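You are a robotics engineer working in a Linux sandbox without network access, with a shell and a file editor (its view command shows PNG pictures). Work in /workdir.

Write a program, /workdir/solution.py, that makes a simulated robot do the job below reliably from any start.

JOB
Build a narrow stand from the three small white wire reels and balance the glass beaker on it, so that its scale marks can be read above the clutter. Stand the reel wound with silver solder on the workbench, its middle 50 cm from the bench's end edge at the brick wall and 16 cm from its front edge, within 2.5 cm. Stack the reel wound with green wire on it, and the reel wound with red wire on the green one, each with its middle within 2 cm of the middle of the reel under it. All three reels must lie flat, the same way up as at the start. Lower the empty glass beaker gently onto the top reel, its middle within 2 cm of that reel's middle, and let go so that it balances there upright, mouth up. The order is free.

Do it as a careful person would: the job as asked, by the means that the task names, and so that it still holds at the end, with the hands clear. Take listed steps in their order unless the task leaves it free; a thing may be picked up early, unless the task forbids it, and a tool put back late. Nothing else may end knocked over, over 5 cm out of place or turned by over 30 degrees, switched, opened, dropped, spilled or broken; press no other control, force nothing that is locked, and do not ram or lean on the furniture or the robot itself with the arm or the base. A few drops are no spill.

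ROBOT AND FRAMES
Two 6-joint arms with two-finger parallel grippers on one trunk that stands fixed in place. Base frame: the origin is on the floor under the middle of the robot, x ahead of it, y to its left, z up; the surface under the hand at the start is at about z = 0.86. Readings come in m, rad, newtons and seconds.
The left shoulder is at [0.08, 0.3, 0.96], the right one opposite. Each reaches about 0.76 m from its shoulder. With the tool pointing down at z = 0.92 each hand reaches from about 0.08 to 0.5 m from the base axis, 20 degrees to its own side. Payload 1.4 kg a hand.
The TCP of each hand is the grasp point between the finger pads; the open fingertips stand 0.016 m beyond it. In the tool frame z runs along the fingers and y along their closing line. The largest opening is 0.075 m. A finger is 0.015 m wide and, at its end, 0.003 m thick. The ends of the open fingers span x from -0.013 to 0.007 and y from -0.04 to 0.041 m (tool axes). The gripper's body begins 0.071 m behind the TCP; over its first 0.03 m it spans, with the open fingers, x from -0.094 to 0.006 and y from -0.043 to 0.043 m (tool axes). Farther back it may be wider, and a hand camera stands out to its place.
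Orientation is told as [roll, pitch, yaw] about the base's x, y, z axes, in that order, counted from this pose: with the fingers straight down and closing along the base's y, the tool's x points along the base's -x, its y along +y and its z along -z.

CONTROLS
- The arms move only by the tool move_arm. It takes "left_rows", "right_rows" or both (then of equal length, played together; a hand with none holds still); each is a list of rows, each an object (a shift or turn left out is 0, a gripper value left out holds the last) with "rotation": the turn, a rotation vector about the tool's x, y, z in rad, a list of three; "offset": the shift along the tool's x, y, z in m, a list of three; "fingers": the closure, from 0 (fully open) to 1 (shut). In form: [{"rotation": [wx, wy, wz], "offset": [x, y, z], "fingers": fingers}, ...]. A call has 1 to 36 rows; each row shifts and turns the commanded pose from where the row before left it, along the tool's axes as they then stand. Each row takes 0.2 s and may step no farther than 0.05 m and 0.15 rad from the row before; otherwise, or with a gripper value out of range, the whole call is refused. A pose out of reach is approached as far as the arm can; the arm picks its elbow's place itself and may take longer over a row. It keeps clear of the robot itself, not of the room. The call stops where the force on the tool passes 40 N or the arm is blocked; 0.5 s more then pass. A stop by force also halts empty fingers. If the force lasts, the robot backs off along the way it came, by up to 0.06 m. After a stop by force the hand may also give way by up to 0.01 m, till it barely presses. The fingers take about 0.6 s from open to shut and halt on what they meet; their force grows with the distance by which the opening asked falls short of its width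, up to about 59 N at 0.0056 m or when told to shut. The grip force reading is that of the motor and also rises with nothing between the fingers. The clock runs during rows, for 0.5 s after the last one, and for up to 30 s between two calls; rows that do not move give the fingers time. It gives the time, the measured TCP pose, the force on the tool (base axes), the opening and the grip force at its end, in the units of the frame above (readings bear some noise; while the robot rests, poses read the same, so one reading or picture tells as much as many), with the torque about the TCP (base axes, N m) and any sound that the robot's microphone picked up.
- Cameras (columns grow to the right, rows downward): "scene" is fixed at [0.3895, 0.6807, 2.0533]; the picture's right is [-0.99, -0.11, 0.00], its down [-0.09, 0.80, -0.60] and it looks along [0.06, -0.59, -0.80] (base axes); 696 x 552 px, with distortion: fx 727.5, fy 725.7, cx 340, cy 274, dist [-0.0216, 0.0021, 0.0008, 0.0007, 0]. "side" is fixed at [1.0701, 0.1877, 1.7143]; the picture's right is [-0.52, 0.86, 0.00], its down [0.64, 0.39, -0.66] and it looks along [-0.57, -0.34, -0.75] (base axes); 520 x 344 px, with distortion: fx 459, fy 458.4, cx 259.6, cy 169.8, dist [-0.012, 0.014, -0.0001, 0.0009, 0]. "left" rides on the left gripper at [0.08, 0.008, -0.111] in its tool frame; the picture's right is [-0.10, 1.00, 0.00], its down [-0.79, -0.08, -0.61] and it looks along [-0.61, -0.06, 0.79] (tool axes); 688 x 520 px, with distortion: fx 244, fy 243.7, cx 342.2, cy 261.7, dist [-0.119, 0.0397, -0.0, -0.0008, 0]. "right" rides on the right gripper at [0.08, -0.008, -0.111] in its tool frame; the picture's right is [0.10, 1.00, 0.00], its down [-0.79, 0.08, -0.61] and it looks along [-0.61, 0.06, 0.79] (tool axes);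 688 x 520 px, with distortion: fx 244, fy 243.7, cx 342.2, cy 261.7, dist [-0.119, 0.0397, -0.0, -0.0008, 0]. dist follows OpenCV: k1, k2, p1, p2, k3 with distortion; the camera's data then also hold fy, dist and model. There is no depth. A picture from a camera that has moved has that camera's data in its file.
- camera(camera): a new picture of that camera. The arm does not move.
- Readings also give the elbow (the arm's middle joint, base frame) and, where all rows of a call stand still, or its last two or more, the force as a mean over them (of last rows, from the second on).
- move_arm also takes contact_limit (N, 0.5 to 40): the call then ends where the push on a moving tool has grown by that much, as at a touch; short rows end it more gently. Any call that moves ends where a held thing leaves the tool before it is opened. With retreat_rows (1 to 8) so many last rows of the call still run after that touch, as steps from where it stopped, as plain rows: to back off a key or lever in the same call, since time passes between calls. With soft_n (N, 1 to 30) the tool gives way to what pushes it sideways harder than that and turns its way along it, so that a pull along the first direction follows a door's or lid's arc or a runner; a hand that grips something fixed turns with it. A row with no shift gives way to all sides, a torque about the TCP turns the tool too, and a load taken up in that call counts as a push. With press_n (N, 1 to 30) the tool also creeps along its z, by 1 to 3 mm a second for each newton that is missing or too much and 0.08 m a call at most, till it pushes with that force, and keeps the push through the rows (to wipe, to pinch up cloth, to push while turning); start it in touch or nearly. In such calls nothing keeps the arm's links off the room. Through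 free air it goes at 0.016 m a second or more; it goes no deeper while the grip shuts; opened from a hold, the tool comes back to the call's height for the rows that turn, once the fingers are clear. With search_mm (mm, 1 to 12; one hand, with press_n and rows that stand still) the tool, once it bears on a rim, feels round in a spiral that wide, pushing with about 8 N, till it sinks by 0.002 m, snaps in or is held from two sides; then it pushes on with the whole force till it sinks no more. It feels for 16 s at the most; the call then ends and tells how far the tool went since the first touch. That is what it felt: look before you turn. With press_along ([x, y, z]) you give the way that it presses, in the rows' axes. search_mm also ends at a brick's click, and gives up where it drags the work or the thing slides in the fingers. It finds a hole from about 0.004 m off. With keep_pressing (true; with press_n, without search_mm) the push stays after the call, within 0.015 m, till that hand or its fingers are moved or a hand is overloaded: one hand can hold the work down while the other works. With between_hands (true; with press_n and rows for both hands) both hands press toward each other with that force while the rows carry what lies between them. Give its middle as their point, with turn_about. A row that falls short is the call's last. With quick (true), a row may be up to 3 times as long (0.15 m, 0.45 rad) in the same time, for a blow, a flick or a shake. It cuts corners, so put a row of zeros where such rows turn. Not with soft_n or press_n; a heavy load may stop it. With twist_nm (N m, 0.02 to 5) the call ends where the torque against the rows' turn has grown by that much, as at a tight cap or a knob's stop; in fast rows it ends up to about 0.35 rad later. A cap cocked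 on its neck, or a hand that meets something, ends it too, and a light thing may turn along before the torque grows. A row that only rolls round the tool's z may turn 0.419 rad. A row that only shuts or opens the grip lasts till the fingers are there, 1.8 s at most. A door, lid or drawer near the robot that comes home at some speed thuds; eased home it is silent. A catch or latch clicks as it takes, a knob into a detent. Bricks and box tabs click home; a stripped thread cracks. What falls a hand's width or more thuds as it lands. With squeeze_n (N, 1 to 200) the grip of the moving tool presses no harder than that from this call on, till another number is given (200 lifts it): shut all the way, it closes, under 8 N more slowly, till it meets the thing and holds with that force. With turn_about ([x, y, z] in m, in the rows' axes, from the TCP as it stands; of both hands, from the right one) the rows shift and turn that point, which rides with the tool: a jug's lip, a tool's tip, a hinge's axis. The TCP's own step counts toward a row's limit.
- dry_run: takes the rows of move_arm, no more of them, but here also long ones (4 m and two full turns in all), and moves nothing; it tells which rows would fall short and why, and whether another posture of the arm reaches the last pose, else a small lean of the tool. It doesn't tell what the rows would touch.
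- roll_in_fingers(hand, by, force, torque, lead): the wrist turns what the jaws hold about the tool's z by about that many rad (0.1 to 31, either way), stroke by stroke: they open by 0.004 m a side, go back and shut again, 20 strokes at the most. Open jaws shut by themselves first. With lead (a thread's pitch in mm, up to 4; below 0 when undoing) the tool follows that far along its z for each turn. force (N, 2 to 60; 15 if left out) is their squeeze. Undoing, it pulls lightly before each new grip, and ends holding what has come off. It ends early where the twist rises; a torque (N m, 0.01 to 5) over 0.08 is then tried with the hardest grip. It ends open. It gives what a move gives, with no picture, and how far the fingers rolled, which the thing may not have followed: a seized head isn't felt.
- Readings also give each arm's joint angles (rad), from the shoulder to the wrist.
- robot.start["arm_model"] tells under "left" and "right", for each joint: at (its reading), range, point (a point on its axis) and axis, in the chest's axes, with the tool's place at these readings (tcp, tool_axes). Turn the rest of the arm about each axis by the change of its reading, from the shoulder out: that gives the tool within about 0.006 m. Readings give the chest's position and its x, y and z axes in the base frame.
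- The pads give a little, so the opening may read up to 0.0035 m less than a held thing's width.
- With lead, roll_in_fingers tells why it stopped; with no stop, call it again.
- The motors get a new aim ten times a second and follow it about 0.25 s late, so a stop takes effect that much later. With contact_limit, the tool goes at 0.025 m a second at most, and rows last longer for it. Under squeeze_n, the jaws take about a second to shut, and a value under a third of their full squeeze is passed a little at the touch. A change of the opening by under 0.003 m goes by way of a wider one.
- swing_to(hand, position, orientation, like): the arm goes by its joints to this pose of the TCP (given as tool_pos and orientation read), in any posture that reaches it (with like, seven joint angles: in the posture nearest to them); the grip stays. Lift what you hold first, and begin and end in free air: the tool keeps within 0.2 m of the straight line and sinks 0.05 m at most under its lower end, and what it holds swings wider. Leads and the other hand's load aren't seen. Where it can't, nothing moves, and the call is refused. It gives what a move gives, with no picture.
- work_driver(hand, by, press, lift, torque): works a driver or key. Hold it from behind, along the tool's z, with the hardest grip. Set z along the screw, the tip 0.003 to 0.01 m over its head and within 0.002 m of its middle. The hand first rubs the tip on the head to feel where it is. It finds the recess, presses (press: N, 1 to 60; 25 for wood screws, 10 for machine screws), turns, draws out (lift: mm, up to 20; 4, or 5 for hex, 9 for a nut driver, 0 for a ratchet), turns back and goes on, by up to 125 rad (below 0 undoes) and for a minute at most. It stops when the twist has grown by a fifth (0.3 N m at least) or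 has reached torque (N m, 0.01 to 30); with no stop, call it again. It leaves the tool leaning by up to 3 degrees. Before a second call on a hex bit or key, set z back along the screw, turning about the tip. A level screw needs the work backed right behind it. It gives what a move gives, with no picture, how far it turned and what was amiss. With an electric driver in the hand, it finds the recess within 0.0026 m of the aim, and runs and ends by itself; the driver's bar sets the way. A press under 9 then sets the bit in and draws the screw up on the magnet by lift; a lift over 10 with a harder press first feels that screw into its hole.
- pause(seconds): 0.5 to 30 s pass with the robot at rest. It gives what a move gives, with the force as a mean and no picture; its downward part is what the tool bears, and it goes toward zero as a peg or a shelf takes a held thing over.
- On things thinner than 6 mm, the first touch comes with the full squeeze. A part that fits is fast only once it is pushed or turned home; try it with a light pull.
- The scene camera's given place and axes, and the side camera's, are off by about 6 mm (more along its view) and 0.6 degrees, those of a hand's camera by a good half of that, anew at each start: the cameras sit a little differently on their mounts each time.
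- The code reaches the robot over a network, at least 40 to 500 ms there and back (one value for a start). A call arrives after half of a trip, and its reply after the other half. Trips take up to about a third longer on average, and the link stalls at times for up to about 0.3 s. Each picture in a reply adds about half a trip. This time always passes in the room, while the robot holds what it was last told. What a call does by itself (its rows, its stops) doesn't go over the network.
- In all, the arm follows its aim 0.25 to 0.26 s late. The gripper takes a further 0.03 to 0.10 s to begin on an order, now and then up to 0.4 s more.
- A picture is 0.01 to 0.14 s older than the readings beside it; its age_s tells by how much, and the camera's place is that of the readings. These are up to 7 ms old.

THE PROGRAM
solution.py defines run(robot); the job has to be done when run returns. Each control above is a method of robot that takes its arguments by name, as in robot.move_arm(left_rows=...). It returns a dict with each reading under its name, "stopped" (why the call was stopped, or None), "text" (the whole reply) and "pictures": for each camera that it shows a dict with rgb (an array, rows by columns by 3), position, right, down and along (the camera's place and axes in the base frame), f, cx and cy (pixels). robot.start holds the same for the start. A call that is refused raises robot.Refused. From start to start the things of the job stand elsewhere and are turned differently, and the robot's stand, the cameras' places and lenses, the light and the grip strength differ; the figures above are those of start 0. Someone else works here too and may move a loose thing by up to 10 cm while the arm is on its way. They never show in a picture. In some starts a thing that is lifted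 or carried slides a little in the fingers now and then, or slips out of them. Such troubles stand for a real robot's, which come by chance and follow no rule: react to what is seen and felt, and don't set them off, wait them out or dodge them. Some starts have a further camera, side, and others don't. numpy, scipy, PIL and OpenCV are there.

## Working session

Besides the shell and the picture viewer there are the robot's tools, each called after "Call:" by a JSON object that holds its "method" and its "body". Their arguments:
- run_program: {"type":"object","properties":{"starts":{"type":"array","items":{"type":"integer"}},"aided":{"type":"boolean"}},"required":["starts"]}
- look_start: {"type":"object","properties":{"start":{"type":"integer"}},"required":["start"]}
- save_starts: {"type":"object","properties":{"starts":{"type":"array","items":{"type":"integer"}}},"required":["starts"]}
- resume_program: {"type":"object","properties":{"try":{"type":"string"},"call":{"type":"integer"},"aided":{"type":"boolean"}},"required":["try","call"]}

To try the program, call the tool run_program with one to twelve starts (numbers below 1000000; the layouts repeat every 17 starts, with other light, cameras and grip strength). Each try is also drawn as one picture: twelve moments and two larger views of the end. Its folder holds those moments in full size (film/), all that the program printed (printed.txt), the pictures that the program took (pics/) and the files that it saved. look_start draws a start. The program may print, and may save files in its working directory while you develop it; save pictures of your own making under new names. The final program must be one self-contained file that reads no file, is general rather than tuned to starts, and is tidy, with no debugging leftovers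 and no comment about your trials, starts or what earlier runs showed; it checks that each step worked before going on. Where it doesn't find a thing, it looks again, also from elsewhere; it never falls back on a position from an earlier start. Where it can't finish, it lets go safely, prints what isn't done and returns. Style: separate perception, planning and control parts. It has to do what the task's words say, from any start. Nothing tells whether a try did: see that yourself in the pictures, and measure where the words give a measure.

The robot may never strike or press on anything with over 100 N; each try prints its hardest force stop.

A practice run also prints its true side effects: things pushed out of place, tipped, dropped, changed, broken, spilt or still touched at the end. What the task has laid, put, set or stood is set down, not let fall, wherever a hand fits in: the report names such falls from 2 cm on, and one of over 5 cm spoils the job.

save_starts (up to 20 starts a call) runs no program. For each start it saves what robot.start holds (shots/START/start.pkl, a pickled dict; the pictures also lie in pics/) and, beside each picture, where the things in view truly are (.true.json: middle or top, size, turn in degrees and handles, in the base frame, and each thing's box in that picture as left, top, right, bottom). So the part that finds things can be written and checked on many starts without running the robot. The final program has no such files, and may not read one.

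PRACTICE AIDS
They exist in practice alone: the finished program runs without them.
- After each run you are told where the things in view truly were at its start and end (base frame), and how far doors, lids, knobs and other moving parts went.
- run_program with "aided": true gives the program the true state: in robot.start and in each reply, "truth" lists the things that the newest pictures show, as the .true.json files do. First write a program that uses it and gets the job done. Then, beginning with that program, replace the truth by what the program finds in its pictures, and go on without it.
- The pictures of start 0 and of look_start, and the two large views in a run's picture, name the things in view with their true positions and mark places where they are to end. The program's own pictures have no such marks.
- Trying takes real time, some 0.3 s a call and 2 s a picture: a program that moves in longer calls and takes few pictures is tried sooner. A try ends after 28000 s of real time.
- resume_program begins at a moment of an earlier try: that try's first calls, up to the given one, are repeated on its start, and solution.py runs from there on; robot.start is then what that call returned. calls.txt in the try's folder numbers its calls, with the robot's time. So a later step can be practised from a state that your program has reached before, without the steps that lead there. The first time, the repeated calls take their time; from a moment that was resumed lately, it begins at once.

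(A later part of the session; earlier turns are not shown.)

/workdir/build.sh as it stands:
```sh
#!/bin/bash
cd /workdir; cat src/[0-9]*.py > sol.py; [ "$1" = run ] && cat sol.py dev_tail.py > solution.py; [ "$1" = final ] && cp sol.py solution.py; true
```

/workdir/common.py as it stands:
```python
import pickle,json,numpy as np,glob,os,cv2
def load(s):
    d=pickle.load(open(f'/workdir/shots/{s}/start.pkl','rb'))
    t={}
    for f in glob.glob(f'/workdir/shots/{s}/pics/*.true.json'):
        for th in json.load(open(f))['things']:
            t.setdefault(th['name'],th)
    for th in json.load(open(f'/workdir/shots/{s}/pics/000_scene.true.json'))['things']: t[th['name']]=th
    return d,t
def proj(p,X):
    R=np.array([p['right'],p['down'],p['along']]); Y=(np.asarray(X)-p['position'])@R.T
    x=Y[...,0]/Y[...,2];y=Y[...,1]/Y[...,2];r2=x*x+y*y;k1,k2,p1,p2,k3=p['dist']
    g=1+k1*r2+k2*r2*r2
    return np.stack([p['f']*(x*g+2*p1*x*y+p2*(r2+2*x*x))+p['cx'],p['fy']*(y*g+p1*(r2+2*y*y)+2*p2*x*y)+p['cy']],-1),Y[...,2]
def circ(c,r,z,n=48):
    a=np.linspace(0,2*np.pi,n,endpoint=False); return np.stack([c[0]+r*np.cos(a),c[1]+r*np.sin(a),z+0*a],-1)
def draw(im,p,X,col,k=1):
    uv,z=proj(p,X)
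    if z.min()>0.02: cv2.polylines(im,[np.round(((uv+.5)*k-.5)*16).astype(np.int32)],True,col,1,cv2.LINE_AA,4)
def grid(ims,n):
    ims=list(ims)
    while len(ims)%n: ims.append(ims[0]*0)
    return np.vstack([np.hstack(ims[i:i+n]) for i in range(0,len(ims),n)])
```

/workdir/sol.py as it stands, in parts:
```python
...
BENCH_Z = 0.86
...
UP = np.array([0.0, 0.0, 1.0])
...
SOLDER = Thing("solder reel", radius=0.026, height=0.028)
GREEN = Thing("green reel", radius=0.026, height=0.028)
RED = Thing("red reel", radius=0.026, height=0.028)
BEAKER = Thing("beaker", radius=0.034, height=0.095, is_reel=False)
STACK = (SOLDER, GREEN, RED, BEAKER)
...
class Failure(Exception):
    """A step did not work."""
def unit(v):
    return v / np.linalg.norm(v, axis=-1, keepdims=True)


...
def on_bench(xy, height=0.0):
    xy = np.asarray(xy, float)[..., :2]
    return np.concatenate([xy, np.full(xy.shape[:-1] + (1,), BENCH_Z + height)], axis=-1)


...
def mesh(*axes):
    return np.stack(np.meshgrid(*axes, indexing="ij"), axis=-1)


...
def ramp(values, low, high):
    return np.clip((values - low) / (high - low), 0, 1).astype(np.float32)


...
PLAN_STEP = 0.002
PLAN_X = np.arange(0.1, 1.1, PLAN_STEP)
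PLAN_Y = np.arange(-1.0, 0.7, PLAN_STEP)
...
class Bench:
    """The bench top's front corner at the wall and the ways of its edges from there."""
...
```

View /workdir/start0/pics/000_scene.png

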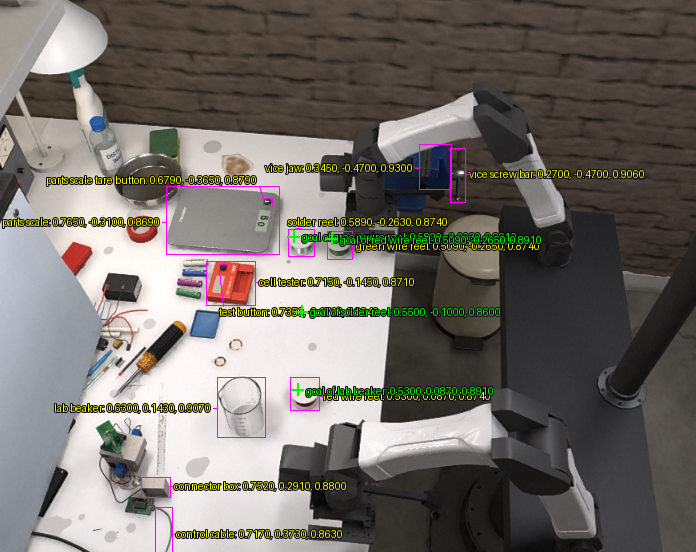

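```bash
cd /workdir && export OMP_NUM_THREADS=1 && cat > /tmp/lay.py <<'E'
import sys; sys.path.insert(0,'/workdir')
from common import *
for s in range(17):
    d,t=load(s)
    w=t['workbench right end']
    g=np.array(w.get('top',w.get('centre')))[:2]+[-.03,.17]
    print(s,'goal',g.round(3),*[(n[:3],np.round(t[n]['centre'][:2],3).tolist()) for n in ['solder reel','green wire reel','red wire reel','lab beaker']])
d,t=load(0)
print(d['arm_model']['right'])
print(t.keys())
print(t['lab beaker'],t['solder reel'])
E
python3 /tmp/lay.py; ls runs/004_start0 runs/004_start0/pics | head -60
```

```text
0 goal [ 0.55 -0.1 ] ('sol', [0.589, -0.263]) ('gre', [0.509, -0.265]) ('red', [0.53, 0.087]) ('lab', [0.63, 0.143])
1 goal [ 0.55 -0.1 ] ('sol', [0.604, -0.218]) ('gre', [0.53, -0.243]) ('red', [0.526, 0.168]) ('lab', [0.498, 0.064])
2 goal [ 0.6 -0.1] ('sol', [0.63, -0.232]) ('gre', [0.539, -0.206]) ('red', [0.557, 0.089]) ('lab', [0.658, 0.159])
3 goal [ 0.55 -0.15] ('sol', [0.594, -0.329]) ('gre', [0.504, -0.323]) ('red', [0.526, 0.039]) ('lab', [0.692, 0.07])
4 goal [ 0.6  -0.15] ('sol', [0.639, -0.291]) ('gre', [0.539, -0.293]) ('red', [0.541, 0.041]) ('lab', [0.714, 0.115])
5 goal [ 0.55 -0.1 ] ('sol', [0.596, -0.225]) ('gre', [0.497, -0.247]) ('red', [0.477, 0.05]) ('lab', [0.54, 0.159])
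6 goal [ 0.6  -0.05] ('sol', [0.638, -0.201]) ('gre', [0.548, -0.217]) ('red', [0.548, 0.112]) ('lab', [0.598, 0.256])
7 goal [ 0.5  -0.15] ('sol', [0.558, -0.314]) ('gre', [0.446, -0.304]) ('red', [0.436, 0.065]) ('lab', [0.548, -0.001])
8 goal [ 0.6 -0.1] ('sol', [0.653, -0.293]) ('gre', [0.545, -0.269]) ('red', [0.547, 0.084]) ('lab', [0.588, 0.208])
9 goal [ 0.55 -0.15] ('sol', [0.581, -0.308]) ('gre', [0.471, -0.314]) ('red', [0.492, 0.018]) ('lab', [0.597, 0.074])
10 goal [ 0.6 -0.1] ('sol', [0.658, -0.273]) ('gre', [0.533, -0.279]) ('red', [0.553, 0.117]) ('lab', [0.685, 0.141])
11 goal [ 0.55 -0.1 ] ('sol', [0.602, -0.229]) ('gre', [0.486, -0.23]) ('red', [0.486, 0.125]) ('lab', [0.607, 0.155])
12 goal [ 0.5 -0.1] ('sol', [0.56, -0.24]) ('gre', [0.47, -0.268]) ('red', [0.472, 0.059]) ('lab', [0.461, 0.165])
13 goal [ 0.5 -0.1] ('sol', [0.546, -0.272]) ('gre', [0.423, -0.263]) ('red', [0.453, 0.067]) ('lab', [0.499, 0.16])
14 goal [ 0.55 -0.15] ('sol', [0.588, -0.281]) ('gre', [0.487, -0.291]) ('red', [0.471, 0.039]) ('lab', [0.585, 0.015])
15 goal [ 0.6  -0.05] ('sol', [0.635, -0.192]) ('gre', [0.549, -0.172]) ('red', [0.571, 0.172]) ('lab', [0.715, 0.225])
16 goal [ 0.55 -0.15] ('sol', [0.597, -0.324]) ('gre', [0.494, -0.295]) ('red', [0.51, 0.088]) ('lab', [0.535, 0.003])
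{'at': [0.00401, 0.4653, 0.0, 1.6249, 1.03812, 1.5769, -0.00559], 'range': [[-2.58309, 3.01942], [-1.53589, 2.05949], [0.0, 0.0], [0.03491, 3.05433], [-1.53589, 1.53589], [0.03491, 3.10669], [-2.05949, 2.05949]], 'point': [[0.06, -0.3, -0.0409], [0.08, -0.2999, 0.0], [0.08, -0.2999, 0.0], [0.1984, -0.2994, 0.2359], [0.4409, -0.2984, 0.1664], [0.4814, -0.2983, 0.0929], [0.4424, -0.2987, 0.0571]], 'axis': [[0.0, 0.0, 1.0], [-0.004, 1.0, 0.0], [0.0, 0.0, 0.0], [-0.004, 1.0, 0.0], [-0.004, 1.0, 0.0], [-0.9999, -0.004, -0.0132], [0.0133, -0.0061, -0.9999]], 'slides': [False, False, False, False, False, False, False], 'tcp': [0.4001, -0.2999, -0.0744], 'tool_axes': [[-0.9999, -0.0095, -0.0132], [-0.0095, 0.9999, -0.0062], [0.0133, -0.0061, -0.9999]]}
dict_keys(['solder reel', 'workbench right end', 'green wire reel', 'red wire reel', 'lab beaker', 'vice jaw', 'vice screw bar', 'parts scale tare button', 'control cable', 'hook down button', 'cell tester', 'connector box', 'test button', 'hook up button', 'parts scale', 'speed dial'])
{'name': 'lab beaker', 'centre': [0.63, 0.143, 0.907], 'size': [0.075, 0.071, 0.095], 'yaw': -177.0, 'tilt': 0, 'foot_top_z': [0.86, 0.955], 'box': [217, 377, 265, 437]} {'name': 'solder reel', 'centre': [0.589, -0.263, 0.874], 'size': [0.052, 0.052, 0.028], 'yaw': 95.0, 'tilt': 0, 'foot_top_z': [0.86, 0.888], 'box': [288, 229, 314, 256]}
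runs/004_start0:
calls.txt
film
film.png
log.pkl
pics
printed.txt
solution.py

runs/004_start0/pics:
000_left.json
000_left.png
000_right.json
000_right.png
000_scene.json
000_scene.png
000_side.json
000_side.png
003_scene.json
003_scene.png
005_right.json
005_right.png
007_right.json
007_right.png
011_right.json
011_right.png
014_right.json
014_right.png
016_right.json
016_right.png
019_right.json
019_right.png
021_right.json
021_right.png
023_right.json
023_right.png
025_right.json
025_right.png
027_right.json
027_right.png
029_right.json
029_right.png
032_right.json
032_right.png
034_right.json
034_right.png
036_right.json
036_right.png
038_right.json
038_right.png
041_right.json
041_right.png
042_scene.json
042_scene.png
044_right.json
044_right.png
046_right.json
046_right.png
050_right.json
050_right.png
```

```bash
cd /workdir && cut -c1-170 runs/004_start0/printed.txt | sed -n 8,36p; cat > /tmp/c.py <<'E'
import sys; sys.path.insert(0,'/workdir')
from common import *
zs=set();cs=set()
for s in list(range(37))+list(range(1000,1020)):
    d,t=load(s); zs.add(tuple(t['solder reel']['foot_top_z']) if 'solder reel' in t else None); cs.add(tuple(np.round(d['chest position'],3)))
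print(zs,cs); print(d.keys()); print(d['pictures']['left'].keys())
E
python3 /tmp/c.py
```

```text
 right t 9.2 cmd [ 0.593 -0.359  0.882] err [16.   5.7 34.2] [-0.4 -5.7  0.7] F [-1.8, 1.4, 5.9] w 0.0748 0.1 None
fix right t 10.2 cmd [ 0.5802 -0.3636  0.8546] err [37.2  1.6 59.7] [ -1.8 -11.2   0.9] F [2.7, 0.9, 9.5] w 0.0748 0.1 None
   truth right solder reel ([0.624, -0.418, 0.874], 93.0, 0, [0.86, 0.888])
close right t 15.3 cmd [ 0.5802 -0.3636  0.8546] err [23.8  1.2 34. ] [-0.2 -6.8  0.8] F [-1.2, 1.2, 5.9] w 0.0 3.1 None
   truth right solder reel ([0.623, -0.414, 0.874], 92.0, 0, [0.86, 0.888])
lift right t 17.3 cmd [ 0.5802 -0.3636  0.9046] err [ -2.7   3.3 -12.1] [0.6 1.4 0.3] F [-2.0, 0.4, -3.0] w 0.0 0.0 None
   truth right solder reel ([0.623, -0.414, 0.874], 92.0, 0, [0.86, 0.888])
carry right t 20.9 cmd [ 0.55  -0.1    0.907] err [-0.5  0.3  3.5] [ 0.2 -0.5  0.2] F [-9.1, -3.6, -1.6] w 0.0 0.1 None
   truth right solder reel ([0.623, -0.414, 0.874], 92.0, 0, [0.86, 0.888])
down right t 21.9 cmd [ 0.55  -0.1    0.902] err [0.3 0.9 6.9] [ 0.2 -0.5  0.3] F [-5.9, -2.5, 0.7] w 0.0 0.0 None
   truth right solder reel ([0.623, -0.414, 0.874], 92.0, 0, [0.86, 0.888])
down right t 22.8 cmd [ 0.55  -0.1    0.897] err [0.5 1.2 8.5] [ 0.3 -0.7  0.3] F [-0.4, 0.6, 2.0] w 0.0 0.1 None
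   truth right solder reel ([0.623, -0.414, 0.874], 92.0, 0, [0.86, 0.888])
down right t 23.9 cmd [ 0.55  -0.1    0.892] err [0.5 0.9 7.6] [ 0.2 -0.5  0.3] F [0.4, 1.0, 2.3] w 0.0 0.0 None
   truth right solder reel ([0.623, -0.414, 0.874], 92.0, 0, [0.86, 0.888])
down right t 24.8 cmd [ 0.55  -0.1    0.887] err [0.5 1.1 8. ] [ 0.2 -0.6  0.3] F [-0.2, -0.7, 1.6] w 0.0 0.0 None
   truth right solder reel ([0.623, -0.414, 0.874], 92.0, 0, [0.86, 0.888])
down right t 25.8 cmd [ 0.55  -0.1    0.882] err [0.9 1.3 7.4] [ 0.2 -0.6  0.3] F [-0.3, -0.6, 1.0] w 0.0 0.1 None
   truth right solder reel ([0.623, -0.414, 0.874], 92.0, 0, [0.86, 0.888])
down right t 26.8 cmd [ 0.55  -0.1    0.877] err [ 0.9  0.9 10.2] [ 0.2 -0.6  0.2] F [1.6, 0.1, 3.5] w 0.0 0.0 None
   truth right solder reel ([0.623, -0.414, 0.874], 92.0, 0, [0.86, 0.888])
down right t 27.7 cmd [ 0.55  -0.1    0.872] err [ 1.   1.  14.8] [ 0.2 -0.6  0.2] F [1.2, 0.6, 6.3] w 0.0 0.1 None
   truth right solder reel ([0.623, -0.414, 0.874], 92.0, 0, [0.86, 0.888])
down right t 28.7 cmd [ 0.55  -0.1    0.867] err [ 0.8  1.  19.4] [ 0.3 -0.7  0.2] F [-1.8, -1.2, 7.7] w 0.0 0.0 None
   truth right solder reel ([0.623, -0.414, 0.874], 92.0, 0, [0.86, 0.888])
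open right t 30.7 cmd [ 0.55  -0.1    0.867] err [ 10.7 -24.   22.3] [-2.7 -2.3 -2.8] F [0.5, -4.0, 7.6] w 0.0745 0.0 None
   truth right solder reel ([0.623, -0.414, 0.874], 92.0, 0, [0.86, 0.888])
away right t 32.5 cmd [ 0.53  -0.1    0.937] err [ -1.3  -3.1 -10.5] [-1.1  0.9 -0.1] F [0.0, -0.1, -2.1] w 0.0751 0.0 None
   truth right solder reel ([0.623, -0.414, 0.874], 92.0, 0, [0.86, 0.888])
{(0.86, 0.888)} {(np.float64(-0.0), np.float64(-0.0), np.float64(0.96))}
dict_keys(['stopped', 'text', 'time', 'left_tool_pos', 'left_orientation', 'left_contact_force', 'left_ft_torque', 'left_gripper_width', 'left_grasp_force', 'left_joint angles', 'left_elbow', 'right_tool_pos', 'right_orientation', 'right_contact_force', 'right_ft_torque', 'right_gripper_width', 'right_grasp_force', 'right_joint angles', 'right_elbow', 'chest position', 'chest axes', 'pictures', 'arm_model'])
dict_keys(['position', 'right', 'down', 'along', 'f', 'cx', 'cy', 'fy', 'dist', 'model', 'age_s', 'rgb'])
```

```bash
cd /workdir && cat > src/20_reach.py <<'E'
# --------------------------------------------------------------------------------------------
# Planning
# --------------------------------------------------------------------------------------------

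ARM_BASES = {"left": np.array([0.06, 0.3, 0.96]), "right": np.array([0.06, -0.3, 0.96])}
SHOULDER, UPPER_ARM, FOREARM, WRIST_LINK = 0.02, 0.264, 0.252, 0.074
WRIST_IN_TOOL = np.array([-0.0437, 0.0, -0.1655])
LONGEST_SPAN, SHARPEST_WRIST, SAG = 0.507, 1.74, 0.035
SKEWS = np.radians(np.arange(-45, 46, 15))

# Balls (x, y, z in the tool frame, radius) that enclose the open fingers, the body and the camera.
GRIPPER = np.array([(x, side * y, z, radius) for side in (-1, 1) for x, y, z, radius in [
    (-0.003, 0.040, 0.008, 0.007), (-0.012, 0.046, -0.025, 0.014), (-0.012, 0.048, -0.06, 0.018),
    (-0.055, 0.048, -0.06, 0.018), (-0.02, 0.02, -0.095, 0.028), (-0.068, 0.02, -0.095, 0.03),
    (-0.044, 0.01, -0.16, 0.045), (0.04, 0.005, -0.125, 0.02), (0.088, 0.012, -0.122, 0.018)]])


def heading_of(side, position, skew=0.0):
    """The way in which the arm points to a place, turned by a skew."""
    offset = position - ARM_BASES[side]
    return np.arctan2(offset[..., 1], offset[..., 0]) + skew


def forward(heading):
    return np.stack([np.cos(heading), np.sin(heading), np.zeros_like(heading)], -1)


def tool_axes(heading, lean):
    """Axes (in columns) of a tool that leans toward a heading and closes along a level line."""
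    ahead, lean = forward(heading), np.asarray(lean)[..., None]
    along, across = np.broadcast_arrays(np.sin(lean) * ahead - np.cos(lean) * UP, np.cross(UP, ahead))
    return np.stack([np.cross(across, along), across, along], -1)


def span(side, position, axes):
    """The distance from shoulder to wrist that a pose takes, sag allowed for; inf if out of reach."""
    spans = []
    for lift in (0.0, SAG):
        wrist = position + lift * UP + axes @ WRIST_IN_TOOL - ARM_BASES[side]
        outward = unit(wrist * [1, 1, 0])
        pitch = np.arctan2(axes[..., 2, 2], (axes[..., 2] * outward).sum(-1))
        out = (wrist * outward).sum(-1) - SHOULDER - WRIST_LINK * np.cos(pitch)
        up = wrist[..., 2] - WRIST_LINK * np.sin(pitch)
        length = np.hypot(out, up)
        corner = (length ** 2 + FOREARM ** 2 - UPPER_ARM ** 2) / (2 * length * FOREARM)
        bend = np.arctan2(up, out) - np.arccos(np.clip(corner, -1, 1)) - pitch
        spans.append(np.where((length < LONGEST_SPAN) & (bend < SHARPEST_WRIST), length, np.inf))
    return np.maximum(*spans)


def easy_pose(side, position, heading, lean):
    """A pose in free air that the arm reaches: the nearest lean, then a step back if need be."""
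    leans = np.append(lean, np.radians(np.arange(0, 69, 2)))
    choices = tool_axes(heading, leans[np.argsort(np.abs(leans - lean), kind="stable")])
    for back in np.arange(0, 0.3, 0.01):
        place = position - back * forward(heading)
        reached = np.isfinite(span(side, place, choices))
        if reached.any():
            return place, choices[reached.argmax()]
    raise Failure(f"the {side} hand does not reach {position.round(2)}")


@dataclass(frozen=True)
class Grasp:
    """Which hand takes a thing across its middle, and how far the tool leans."""
    thing: Thing
    side: str
    lean: float

    @classmethod
    def all_for(cls, thing):
        leans = (26, 33, 40, 46) if thing.is_reel else (46, 52, 58, 63, 68)
        return [cls(thing, side, np.radians(lean)) for side in ARM_BASES for lean in leans]

    @property
    def height(self):
        """Of the TCP over the foot; it keeps fingertips and camera off the bench."""
        return 0.021 if self.thing.is_reel else 0.058 + 0.03 * (self.lean - np.pi / 4)

    @property
    def approach(self):
        """The stops on the way in, as (back, up) from the grasp pose."""
        if self.thing.is_reel:
            return (0.07, 0.15), (0.03, 0.085), (0.005, 0.035), (0.0, 0.0)
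        return (0.08, 0.11), (0.06, 0.045), (0.055, 0.0), (0.03, 0.0), (0.0, 0.0)

    @property
    def awkwardness(self):
        return 2 * (self.lean - np.radians(37 if self.thing.is_reel else 54)) ** 2

    def pose(self, foot, skew, back=0.0, up=0.0):
        heading = heading_of(self.side, foot, skew)
        return foot + (self.height + up) * UP - back * forward(heading), tool_axes(heading, self.lean)


E
cat > src/21_routes.py <<'E'
CARRY_GAP = 0.02
STACK_ZONE = 0.115
GRID_STEP = 0.02
CLUTTER_HEIGHT, VICE_HEIGHT = 0.03, 0.13
RELAY_COST = 1.5


def plan_distance(mask):
    return ndimage.distance_transform_edt(~mask) * PLAN_STEP if mask.any() else np.ones(mask.shape)


def plan_lookup(field, points):
    cells = np.round((points[..., :2] - [PLAN_X[0], PLAN_Y[0]]) / PLAN_STEP).astype(int)
    return field[tuple(np.moveaxis(np.clip(cells, 0, np.array(field.shape) - 1), -1, 0))]


class Surroundings:
    """What the hand and its load have to keep clear of."""

    def __init__(self, bench, taken, vice):
        self.bench = bench
        on_top = bench.margin(mesh(PLAN_X, PLAN_Y)) > 0.03
        self.to_clutter, self.to_vice = plan_distance(taken & on_top), plan_distance(vice)

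    def crowding(self, feet, centres, radii=0.0, width=0.0):
        """The cost for balls (or level discs of a width) along the last axis; inf if they hit."""
        def gap(distance, top):
            gaps = np.hypot(np.maximum(distance - width, 0), np.maximum(centres[..., 2] - top, 0))
            return (gaps - radii).min(axis=-1)

        solid = gap(plan_lookup(self.to_vice, centres), BENCH_Z + VICE_HEIGHT)
        for thing, foot in feet.items():
            distance = np.linalg.norm(centres[..., :2] - foot[:2], axis=-1) - thing.radius
            solid = np.minimum(solid, gap(distance, foot[2] + thing.height))
        clutter = gap(plan_lookup(self.to_clutter, centres), BENCH_Z + CLUTTER_HEIGHT)
        cost = 12 * ramp(solid, 0.04, 0.004) ** 3 + 3 * ramp(clutter, 0.02, 0.0)
        return np.where(solid > 0.004, cost, np.inf)

    def hand_cost(self, feet, side, position, axes):
        centres = position[..., None, :] + GRIPPER[:, :3] @ np.swapaxes(axes, -1, -2)
        stretch = np.maximum(span(side, position, axes) - 0.48, 0) / (LONGEST_SPAN - 0.48)
        return self.crowding(feet, centres, GRIPPER[:, 3]) + 4 * stretch ** 2

    def load_cost(self, feet, thing, foot):
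        margin = self.bench.margin(foot[..., :2]) - thing.radius
        return self.crowding(feet, foot[..., None, :], width=thing.radius) + 8 * ramp(margin, 0.07, 0)

    def stop_cost(self, feet, grasp, foot):
        """For each skew, the cost of taking or leaving the thing at a place (or many places)."""
        foot = foot[..., None, :]
        costs = [self.hand_cost(feet, grasp.side, *grasp.pose(foot, SKEWS, *stop))
                 for stop in grasp.approach[2:]]
        cost = np.max(costs, axis=0) + self.load_cost(feet, grasp.thing, foot)
        return 0.1 * cost + 0.4 * SKEWS ** 2 + grasp.awkwardness / 2


@dataclass
class Carry:
    """A grasp and the way of the thing's foot, as (place, skew), from lift-off to over its end."""
    grasp: Grasp
    way: list
    end: np.ndarray
    cost: float


class Roadmap:
    """The ways over the bench for one grasp: just clear of the top, higher only by the stack."""

    def __init__(self, surroundings, feet, grasp, places, raised):
        self.surroundings, self.feet, self.grasp = surroundings, feet, grasp
        self.places = places + CARRY_GAP * UP
        for foot in raised:
            near = np.linalg.norm(places[..., :2] - foot[:2], axis=-1) < STACK_ZONE
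            self.places[near, 2] = np.maximum(self.places[near, 2], foot[2] + CARRY_GAP)
        held = self.places[..., None, :]
        self.cost = (1 + 20 * (held[..., 2] - BENCH_Z - CARRY_GAP) + 0.5 * SKEWS ** 2
                     + surroundings.load_cost(feet, grasp.thing, held)
                     + surroundings.hand_cost(feet, grasp.side, *grasp.pose(held, SKEWS)))
        self.nodes = np.arange(self.cost.size).reshape(self.cost.shape)
        self.graph = self.links()

    def links(self):
        cells = np.argwhere(np.isfinite(self.cost))
        starts, ends, costs = [], [], []
        for step in ((1, 0, 0), (0, 1, 0), (1, 1, 0), (1, -1, 0), (0, 0, 1)):
            inside = cells[np.all((cells + step >= 0) & (cells + step < self.cost.shape), axis=1)]
            here, there = tuple(inside.T), tuple((inside + step).T)
            starts.append(self.nodes[here])
            ends.append(self.nodes[there])
            costs.append(np.linalg.norm(step) * GRID_STEP * (self.cost[here] + self.cost[there]) / 2)
        starts, ends, costs = map(np.concatenate, (starts, ends, costs))
        free = np.isfinite(costs)
        return sparse.csr_matrix((costs[free], (starts[free], ends[free])), (self.cost.size,) * 2)

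    def nodes_at(self, foot):
        distance = np.linalg.norm(self.places[..., :2] - foot[:2], axis=-1)
        return self.nodes[np.unravel_index(distance.argmin(), distance.shape)]

    def flood(self, foot):
        """From a stop at a place: each node's cost and, for each first skew, its predecessors."""
        costs, before = dijkstra(self.graph, False, self.nodes_at(foot), return_predecessors=True)
        return costs + self.surroundings.stop_cost(self.feet, self.grasp, foot)[:, None], before

    def costs_to_bench(self, foot):
        """The cost of a carry between a place and each place of the bench."""
        return (self.flood(foot)[0].min(axis=0).reshape(self.cost.shape) + self.bench_stops).min(-1)

    @cached_property
    def bench_stops(self):
        return self.surroundings.stop_cost(self.feet, self.grasp, on_bench(self.places))

    def carry(self, start, end):
        costs, before = self.flood(start)
        last = self.nodes_at(end)
        costs = costs[:, last] + self.surroundings.stop_cost(self.feet, self.grasp, end)
        first, final = np.unravel_index(costs.argmin(), costs.shape)
        way, node = [(end + CARRY_GAP * UP, SKEWS[final])], before[first, last[final]]
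        while node >= 0:
            *cell, skew = np.unravel_index(node, self.cost.shape)
            way.append((self.places[tuple(cell)], SKEWS[skew]))
            node = before[first, node]
        way.append((start + CARRY_GAP * UP, SKEWS[first]))
        return Carry(self.grasp, way[::-1], end, costs.min())


class Planner:
    """Plans the next carry of a thing on its way to a place."""

    def __init__(self, surroundings, feet, thing, end):
        self.surroundings, self.start, self.end = surroundings, feet[thing], end
        self.others = {other: foot for other, foot in feet.items() if other is not thing}
        self.places = on_bench(mesh(np.arange(0.3, 0.8, GRID_STEP), np.arange(-0.54, 0.44, GRID_STEP))
                               + self.start[:2] % GRID_STEP)
        self.maps = [Roadmap(surroundings, self.others, grasp, self.places, (self.start, end))
                     for grasp in Grasp.all_for(thing)]

    def carry_to(self, end):
        return min((road.carry(self.start, end) for road in self.maps), key=lambda carry: carry.cost)

    def by_way_of_bench(self, clearance):
        """The first leg to the best place to change grasp or hand, and the cost of both legs."""
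        costs = sum(np.min([road.costs_to_bench(foot) for road in self.maps], axis=0)
                    for foot in (self.start, self.end))
        costs += 2 * ramp(plan_lookup(self.surroundings.to_clutter, self.places), 0.06, 0.035)
        for foot in (*self.others.values(), self.start, self.end):
            distance = np.linalg.norm(self.places[..., :2] - foot[:2], axis=-1)
            costs += 20 * np.maximum(clearance - distance, 0)
        return self.carry_to(self.places[np.unravel_index(costs.argmin(), costs.shape)]), costs.min()

    def onward(self):
        """The whole way if one grasp manages it, else the first of two legs; None if neither."""
        carry = self.carry_to(self.end)
        cost = carry.cost
        if cost > RELAY_COST:
            leg, both = self.by_way_of_bench(0.1)
            if both + RELAY_COST < cost:
                carry, cost = leg, both
        return carry if np.isfinite(cost) else None

    def aside(self):
        """A carry to a roomy place from which the thing can go on later; None if there is none."""
        leg, both = self.by_way_of_bench(0.16)
        return leg if np.isfinite(both) else None


E
./build.sh; cat > t_plan.py <<'E'
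import sys,time
from common import *
from sol import *
N={'solder reel':SOLDER,'green wire reel':GREEN,'red wire reel':RED,'lab beaker':BEAKER}
ims=[]
for s in range(17):
    d,t=load(s)
    w=t['workbench right end']; g=np.array(w.get('top',w.get('centre')))[:2]+[-.03,.17]
    bench=Bench(g-[.16,.5],np.array([1.,0]),np.array([0,1.]))
    P=mesh(PLAN_X,PLAN_Y)-(g-[.55,-.1]); X,Y=P[...,0],P[...,1]
    taken=((X>.655)&(Y>-.395)&(Y<-.225))|((X>.675)&(Y>-.19)&(Y<-.1))|(X>.76)
    vice=(X>.27)&(X<.47)&(Y>-.55)&(Y<-.39)
    sur=Surroundings(bench,taken,vice)
    feet={N[n]:on_bench(t[n]['centre']) for n in N}
    im=np.full((300,480,3),255,np.uint8)
    px=lambda p:(int((0.42-p[1])*500),int((0.85-p[0])*500))
    for th,f in feet.items(): cv2.circle(im,px(f),int(th.radius*500),(0,0,0),1)
    cv2.line(im,px([bench.corner[0],1]),px([bench.corner[0],-1]),(0,0,0))
    out=[];t0=time.time()
    for k,th in enumerate(STACK):
        end=on_bench(g,.028*k)
        for i in range(3):
            c=Planner(sur,feet,th,end).onward()
            if c is None: out.append(f'{th.name[:3]} NONE'); feet[th]=end; break
            out.append(f"{th.name[:3]} {c.grasp.side[0]}{np.degrees(c.grasp.lean):.0f} {np.degrees(c.way[0][1]):.0f}>{np.degrees(c.way[-1][1]):.0f} {c.cost:.1f}")
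            col=[(120,120,120),(0,160,0),(0,0,220),(220,100,0)][k]
            cv2.polylines(im,[np.array([px(p) for p,_ in c.way])],False,col,1)
            cv2.circle(im,px(c.end),int(th.radius*500),col,1)
            feet[th]=c.end
            if c.end is end: break
    cv2.putText(im,str(s),(5,20),0,.6,(0,0,0)); ims.append(im[:,40:440])
    print(s,' | '.join(out),f'{time.time()-t0:.1f}s')
cv2.imwrite('pics/plan.png',grid(ims,4))
E
export OMP_NUM_THREADS=1 OPENBLAS_NUM_THREADS=1; python3 t_plan.py
```

```text
0 sol r33 0>0 0.2 | gre NONE | red NONE | bea NONE 6.5s
1 sol r40 0>0 0.2 | gre NONE | red NONE | bea NONE 6.5s
2 sol r40 0>0 0.2 | gre NONE | red NONE | bea NONE 6.7s
3 sol r33 0>0 0.2 | gre NONE | red NONE | bea NONE 6.5s
4 sol r46 -30>0 0.4 | gre NONE | red NONE | bea NONE 6.6s
5 sol r33 0>0 0.2 | gre NONE | red NONE | bea NONE 7.1s
6 sol r40 0>0 0.4 | gre NONE | red NONE | bea NONE 7.3s
7 sol r33 0>0 0.2 | gre NONE | red NONE | bea NONE 7.4s
8 sol r46 15>0 0.5 | gre NONE | red NONE | bea NONE 6.7s
9 sol r33 0>0 0.2 | gre NONE | red NONE | bea NONE 6.8s
10 sol r46 -30>0 0.6 | gre NONE | red NONE | bea NONE 6.7s
11 sol r33 0>0 0.2 | gre NONE | red NONE | bea NONE 6.8s
12 sol r33 0>0 0.2 | gre NONE | red NONE | bea NONE 6.8s
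13 sol r33 0>0 0.2 | gre NONE | red NONE | bea NONE 6.7s
14 sol r33 0>0 0.2 | gre NONE | red NONE | bea NONE 6.7s
15 sol r46 0>0 0.3 | gre NONE | red NONE | bea NONE 6.5s
16 sol r33 0>0 0.2 | gre NONE | red NONE | bea NONE 7.2s
```

```bash
cd /workdir && ls src && sed -i 's|cost = np.max(costs, axis=0) + self.load_cost(feet, grasp.thing, foot)|cost = np.max(costs, axis=0) + self.load_cost(feet, grasp.thing, foot + CARRY_GAP * UP)|' src/21_routes.py && ./build.sh && export OMP_NUM_THREADS=1 OPENBLAS_NUM_THREADS=1; python3 t_plan.py
```

```text
00_head.py
10_view.py
11_bench.py
12_things.py
13_fixed.py
20_reach.py
21_routes.py
0 sol r33 0>0 0.2 | gre r40 0>0 1.0 | red r46 0>0 1.1 | bea l63 0>0 0.9 2.6s
1 sol r40 0>0 0.2 | gre r40 0>0 1.0 | red l46 -30>15 3.2 | red r40 0>0 1.3 | bea r58 0>0 0.7 4.2s
2 sol r40 0>0 0.2 | gre r40 0>0 0.9 | red r46 0>0 1.3 | bea l68 0>0 1.2 2.6s
3 sol r33 0>0 0.2 | gre r40 0>0 1.0 | red r40 0>0 1.0 | bea l68 0>0 1.1 2.5s
4 sol r46 -30>0 0.4 | gre r40 0>0 1.0 | red r46 0>0 1.1 | bea l68 0>0 0.3 | bea r58 0>0 0.7 5.2s
5 sol r33 0>0 0.2 | gre r40 0>0 1.0 | red r40 0>0 1.2 | bea l63 0>0 0.9 2.4s
6 sol r40 0>0 0.4 | gre r46 0>0 1.0 | red l40 0>0 0.2 | red r46 0>0 1.2 | bea l63 0>0 0.9 4.0s
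7 sol r33 0>0 0.2 | gre r40 0>0 1.0 | red r46 0>0 1.2 | bea r52 -15>0 0.7 2.5s
8 sol r46 15>0 0.5 | gre r40 0>0 1.0 | red r46 0>0 1.2 | bea l52 0>0 0.2 | bea r58 0>0 0.7 5.8s
9 sol r33 0>0 0.2 | gre r40 0>0 1.2 | red r40 0>0 1.0 | bea r58 0>0 0.8 2.7s
10 sol r46 -30>0 0.6 | gre r40 0>0 1.0 | red l40 0>0 0.1 | red r46 0>0 1.0 | bea l58 0>0 0.1 | bea r63 0>0 0.8 7.4s
11 sol r33 0>0 0.2 | gre r40 0>0 0.9 | red r46 0>0 1.1 | bea l63 0>0 0.9 2.6s
12 sol r33 0>0 0.2 | gre r40 0>0 1.0 | red r46 15>0 1.1 | bea r52 0>0 0.8 2.6s
13 sol r33 0>0 0.2 | gre r40 0>0 1.2 | red r40 0>0 1.0 | bea l58 0>0 0.8 2.7s
14 sol r33 0>0 0.2 | gre r40 0>0 1.0 | red r46 0>0 1.3 | bea r52 0>0 0.7 2.7s
15 sol r46 0>0 0.3 | gre r46 0>0 1.0 | red l40 0>0 0.1 | red r46 0>0 1.1 | bea l68 0>0 1.0 4.0s
16 sol r33 0>0 0.2 | gre r40 0>0 1.0 | red l46 -15>30 1.8 | red r46 0>0 1.2 | bea r52 0>0 0.8 4.1s
```

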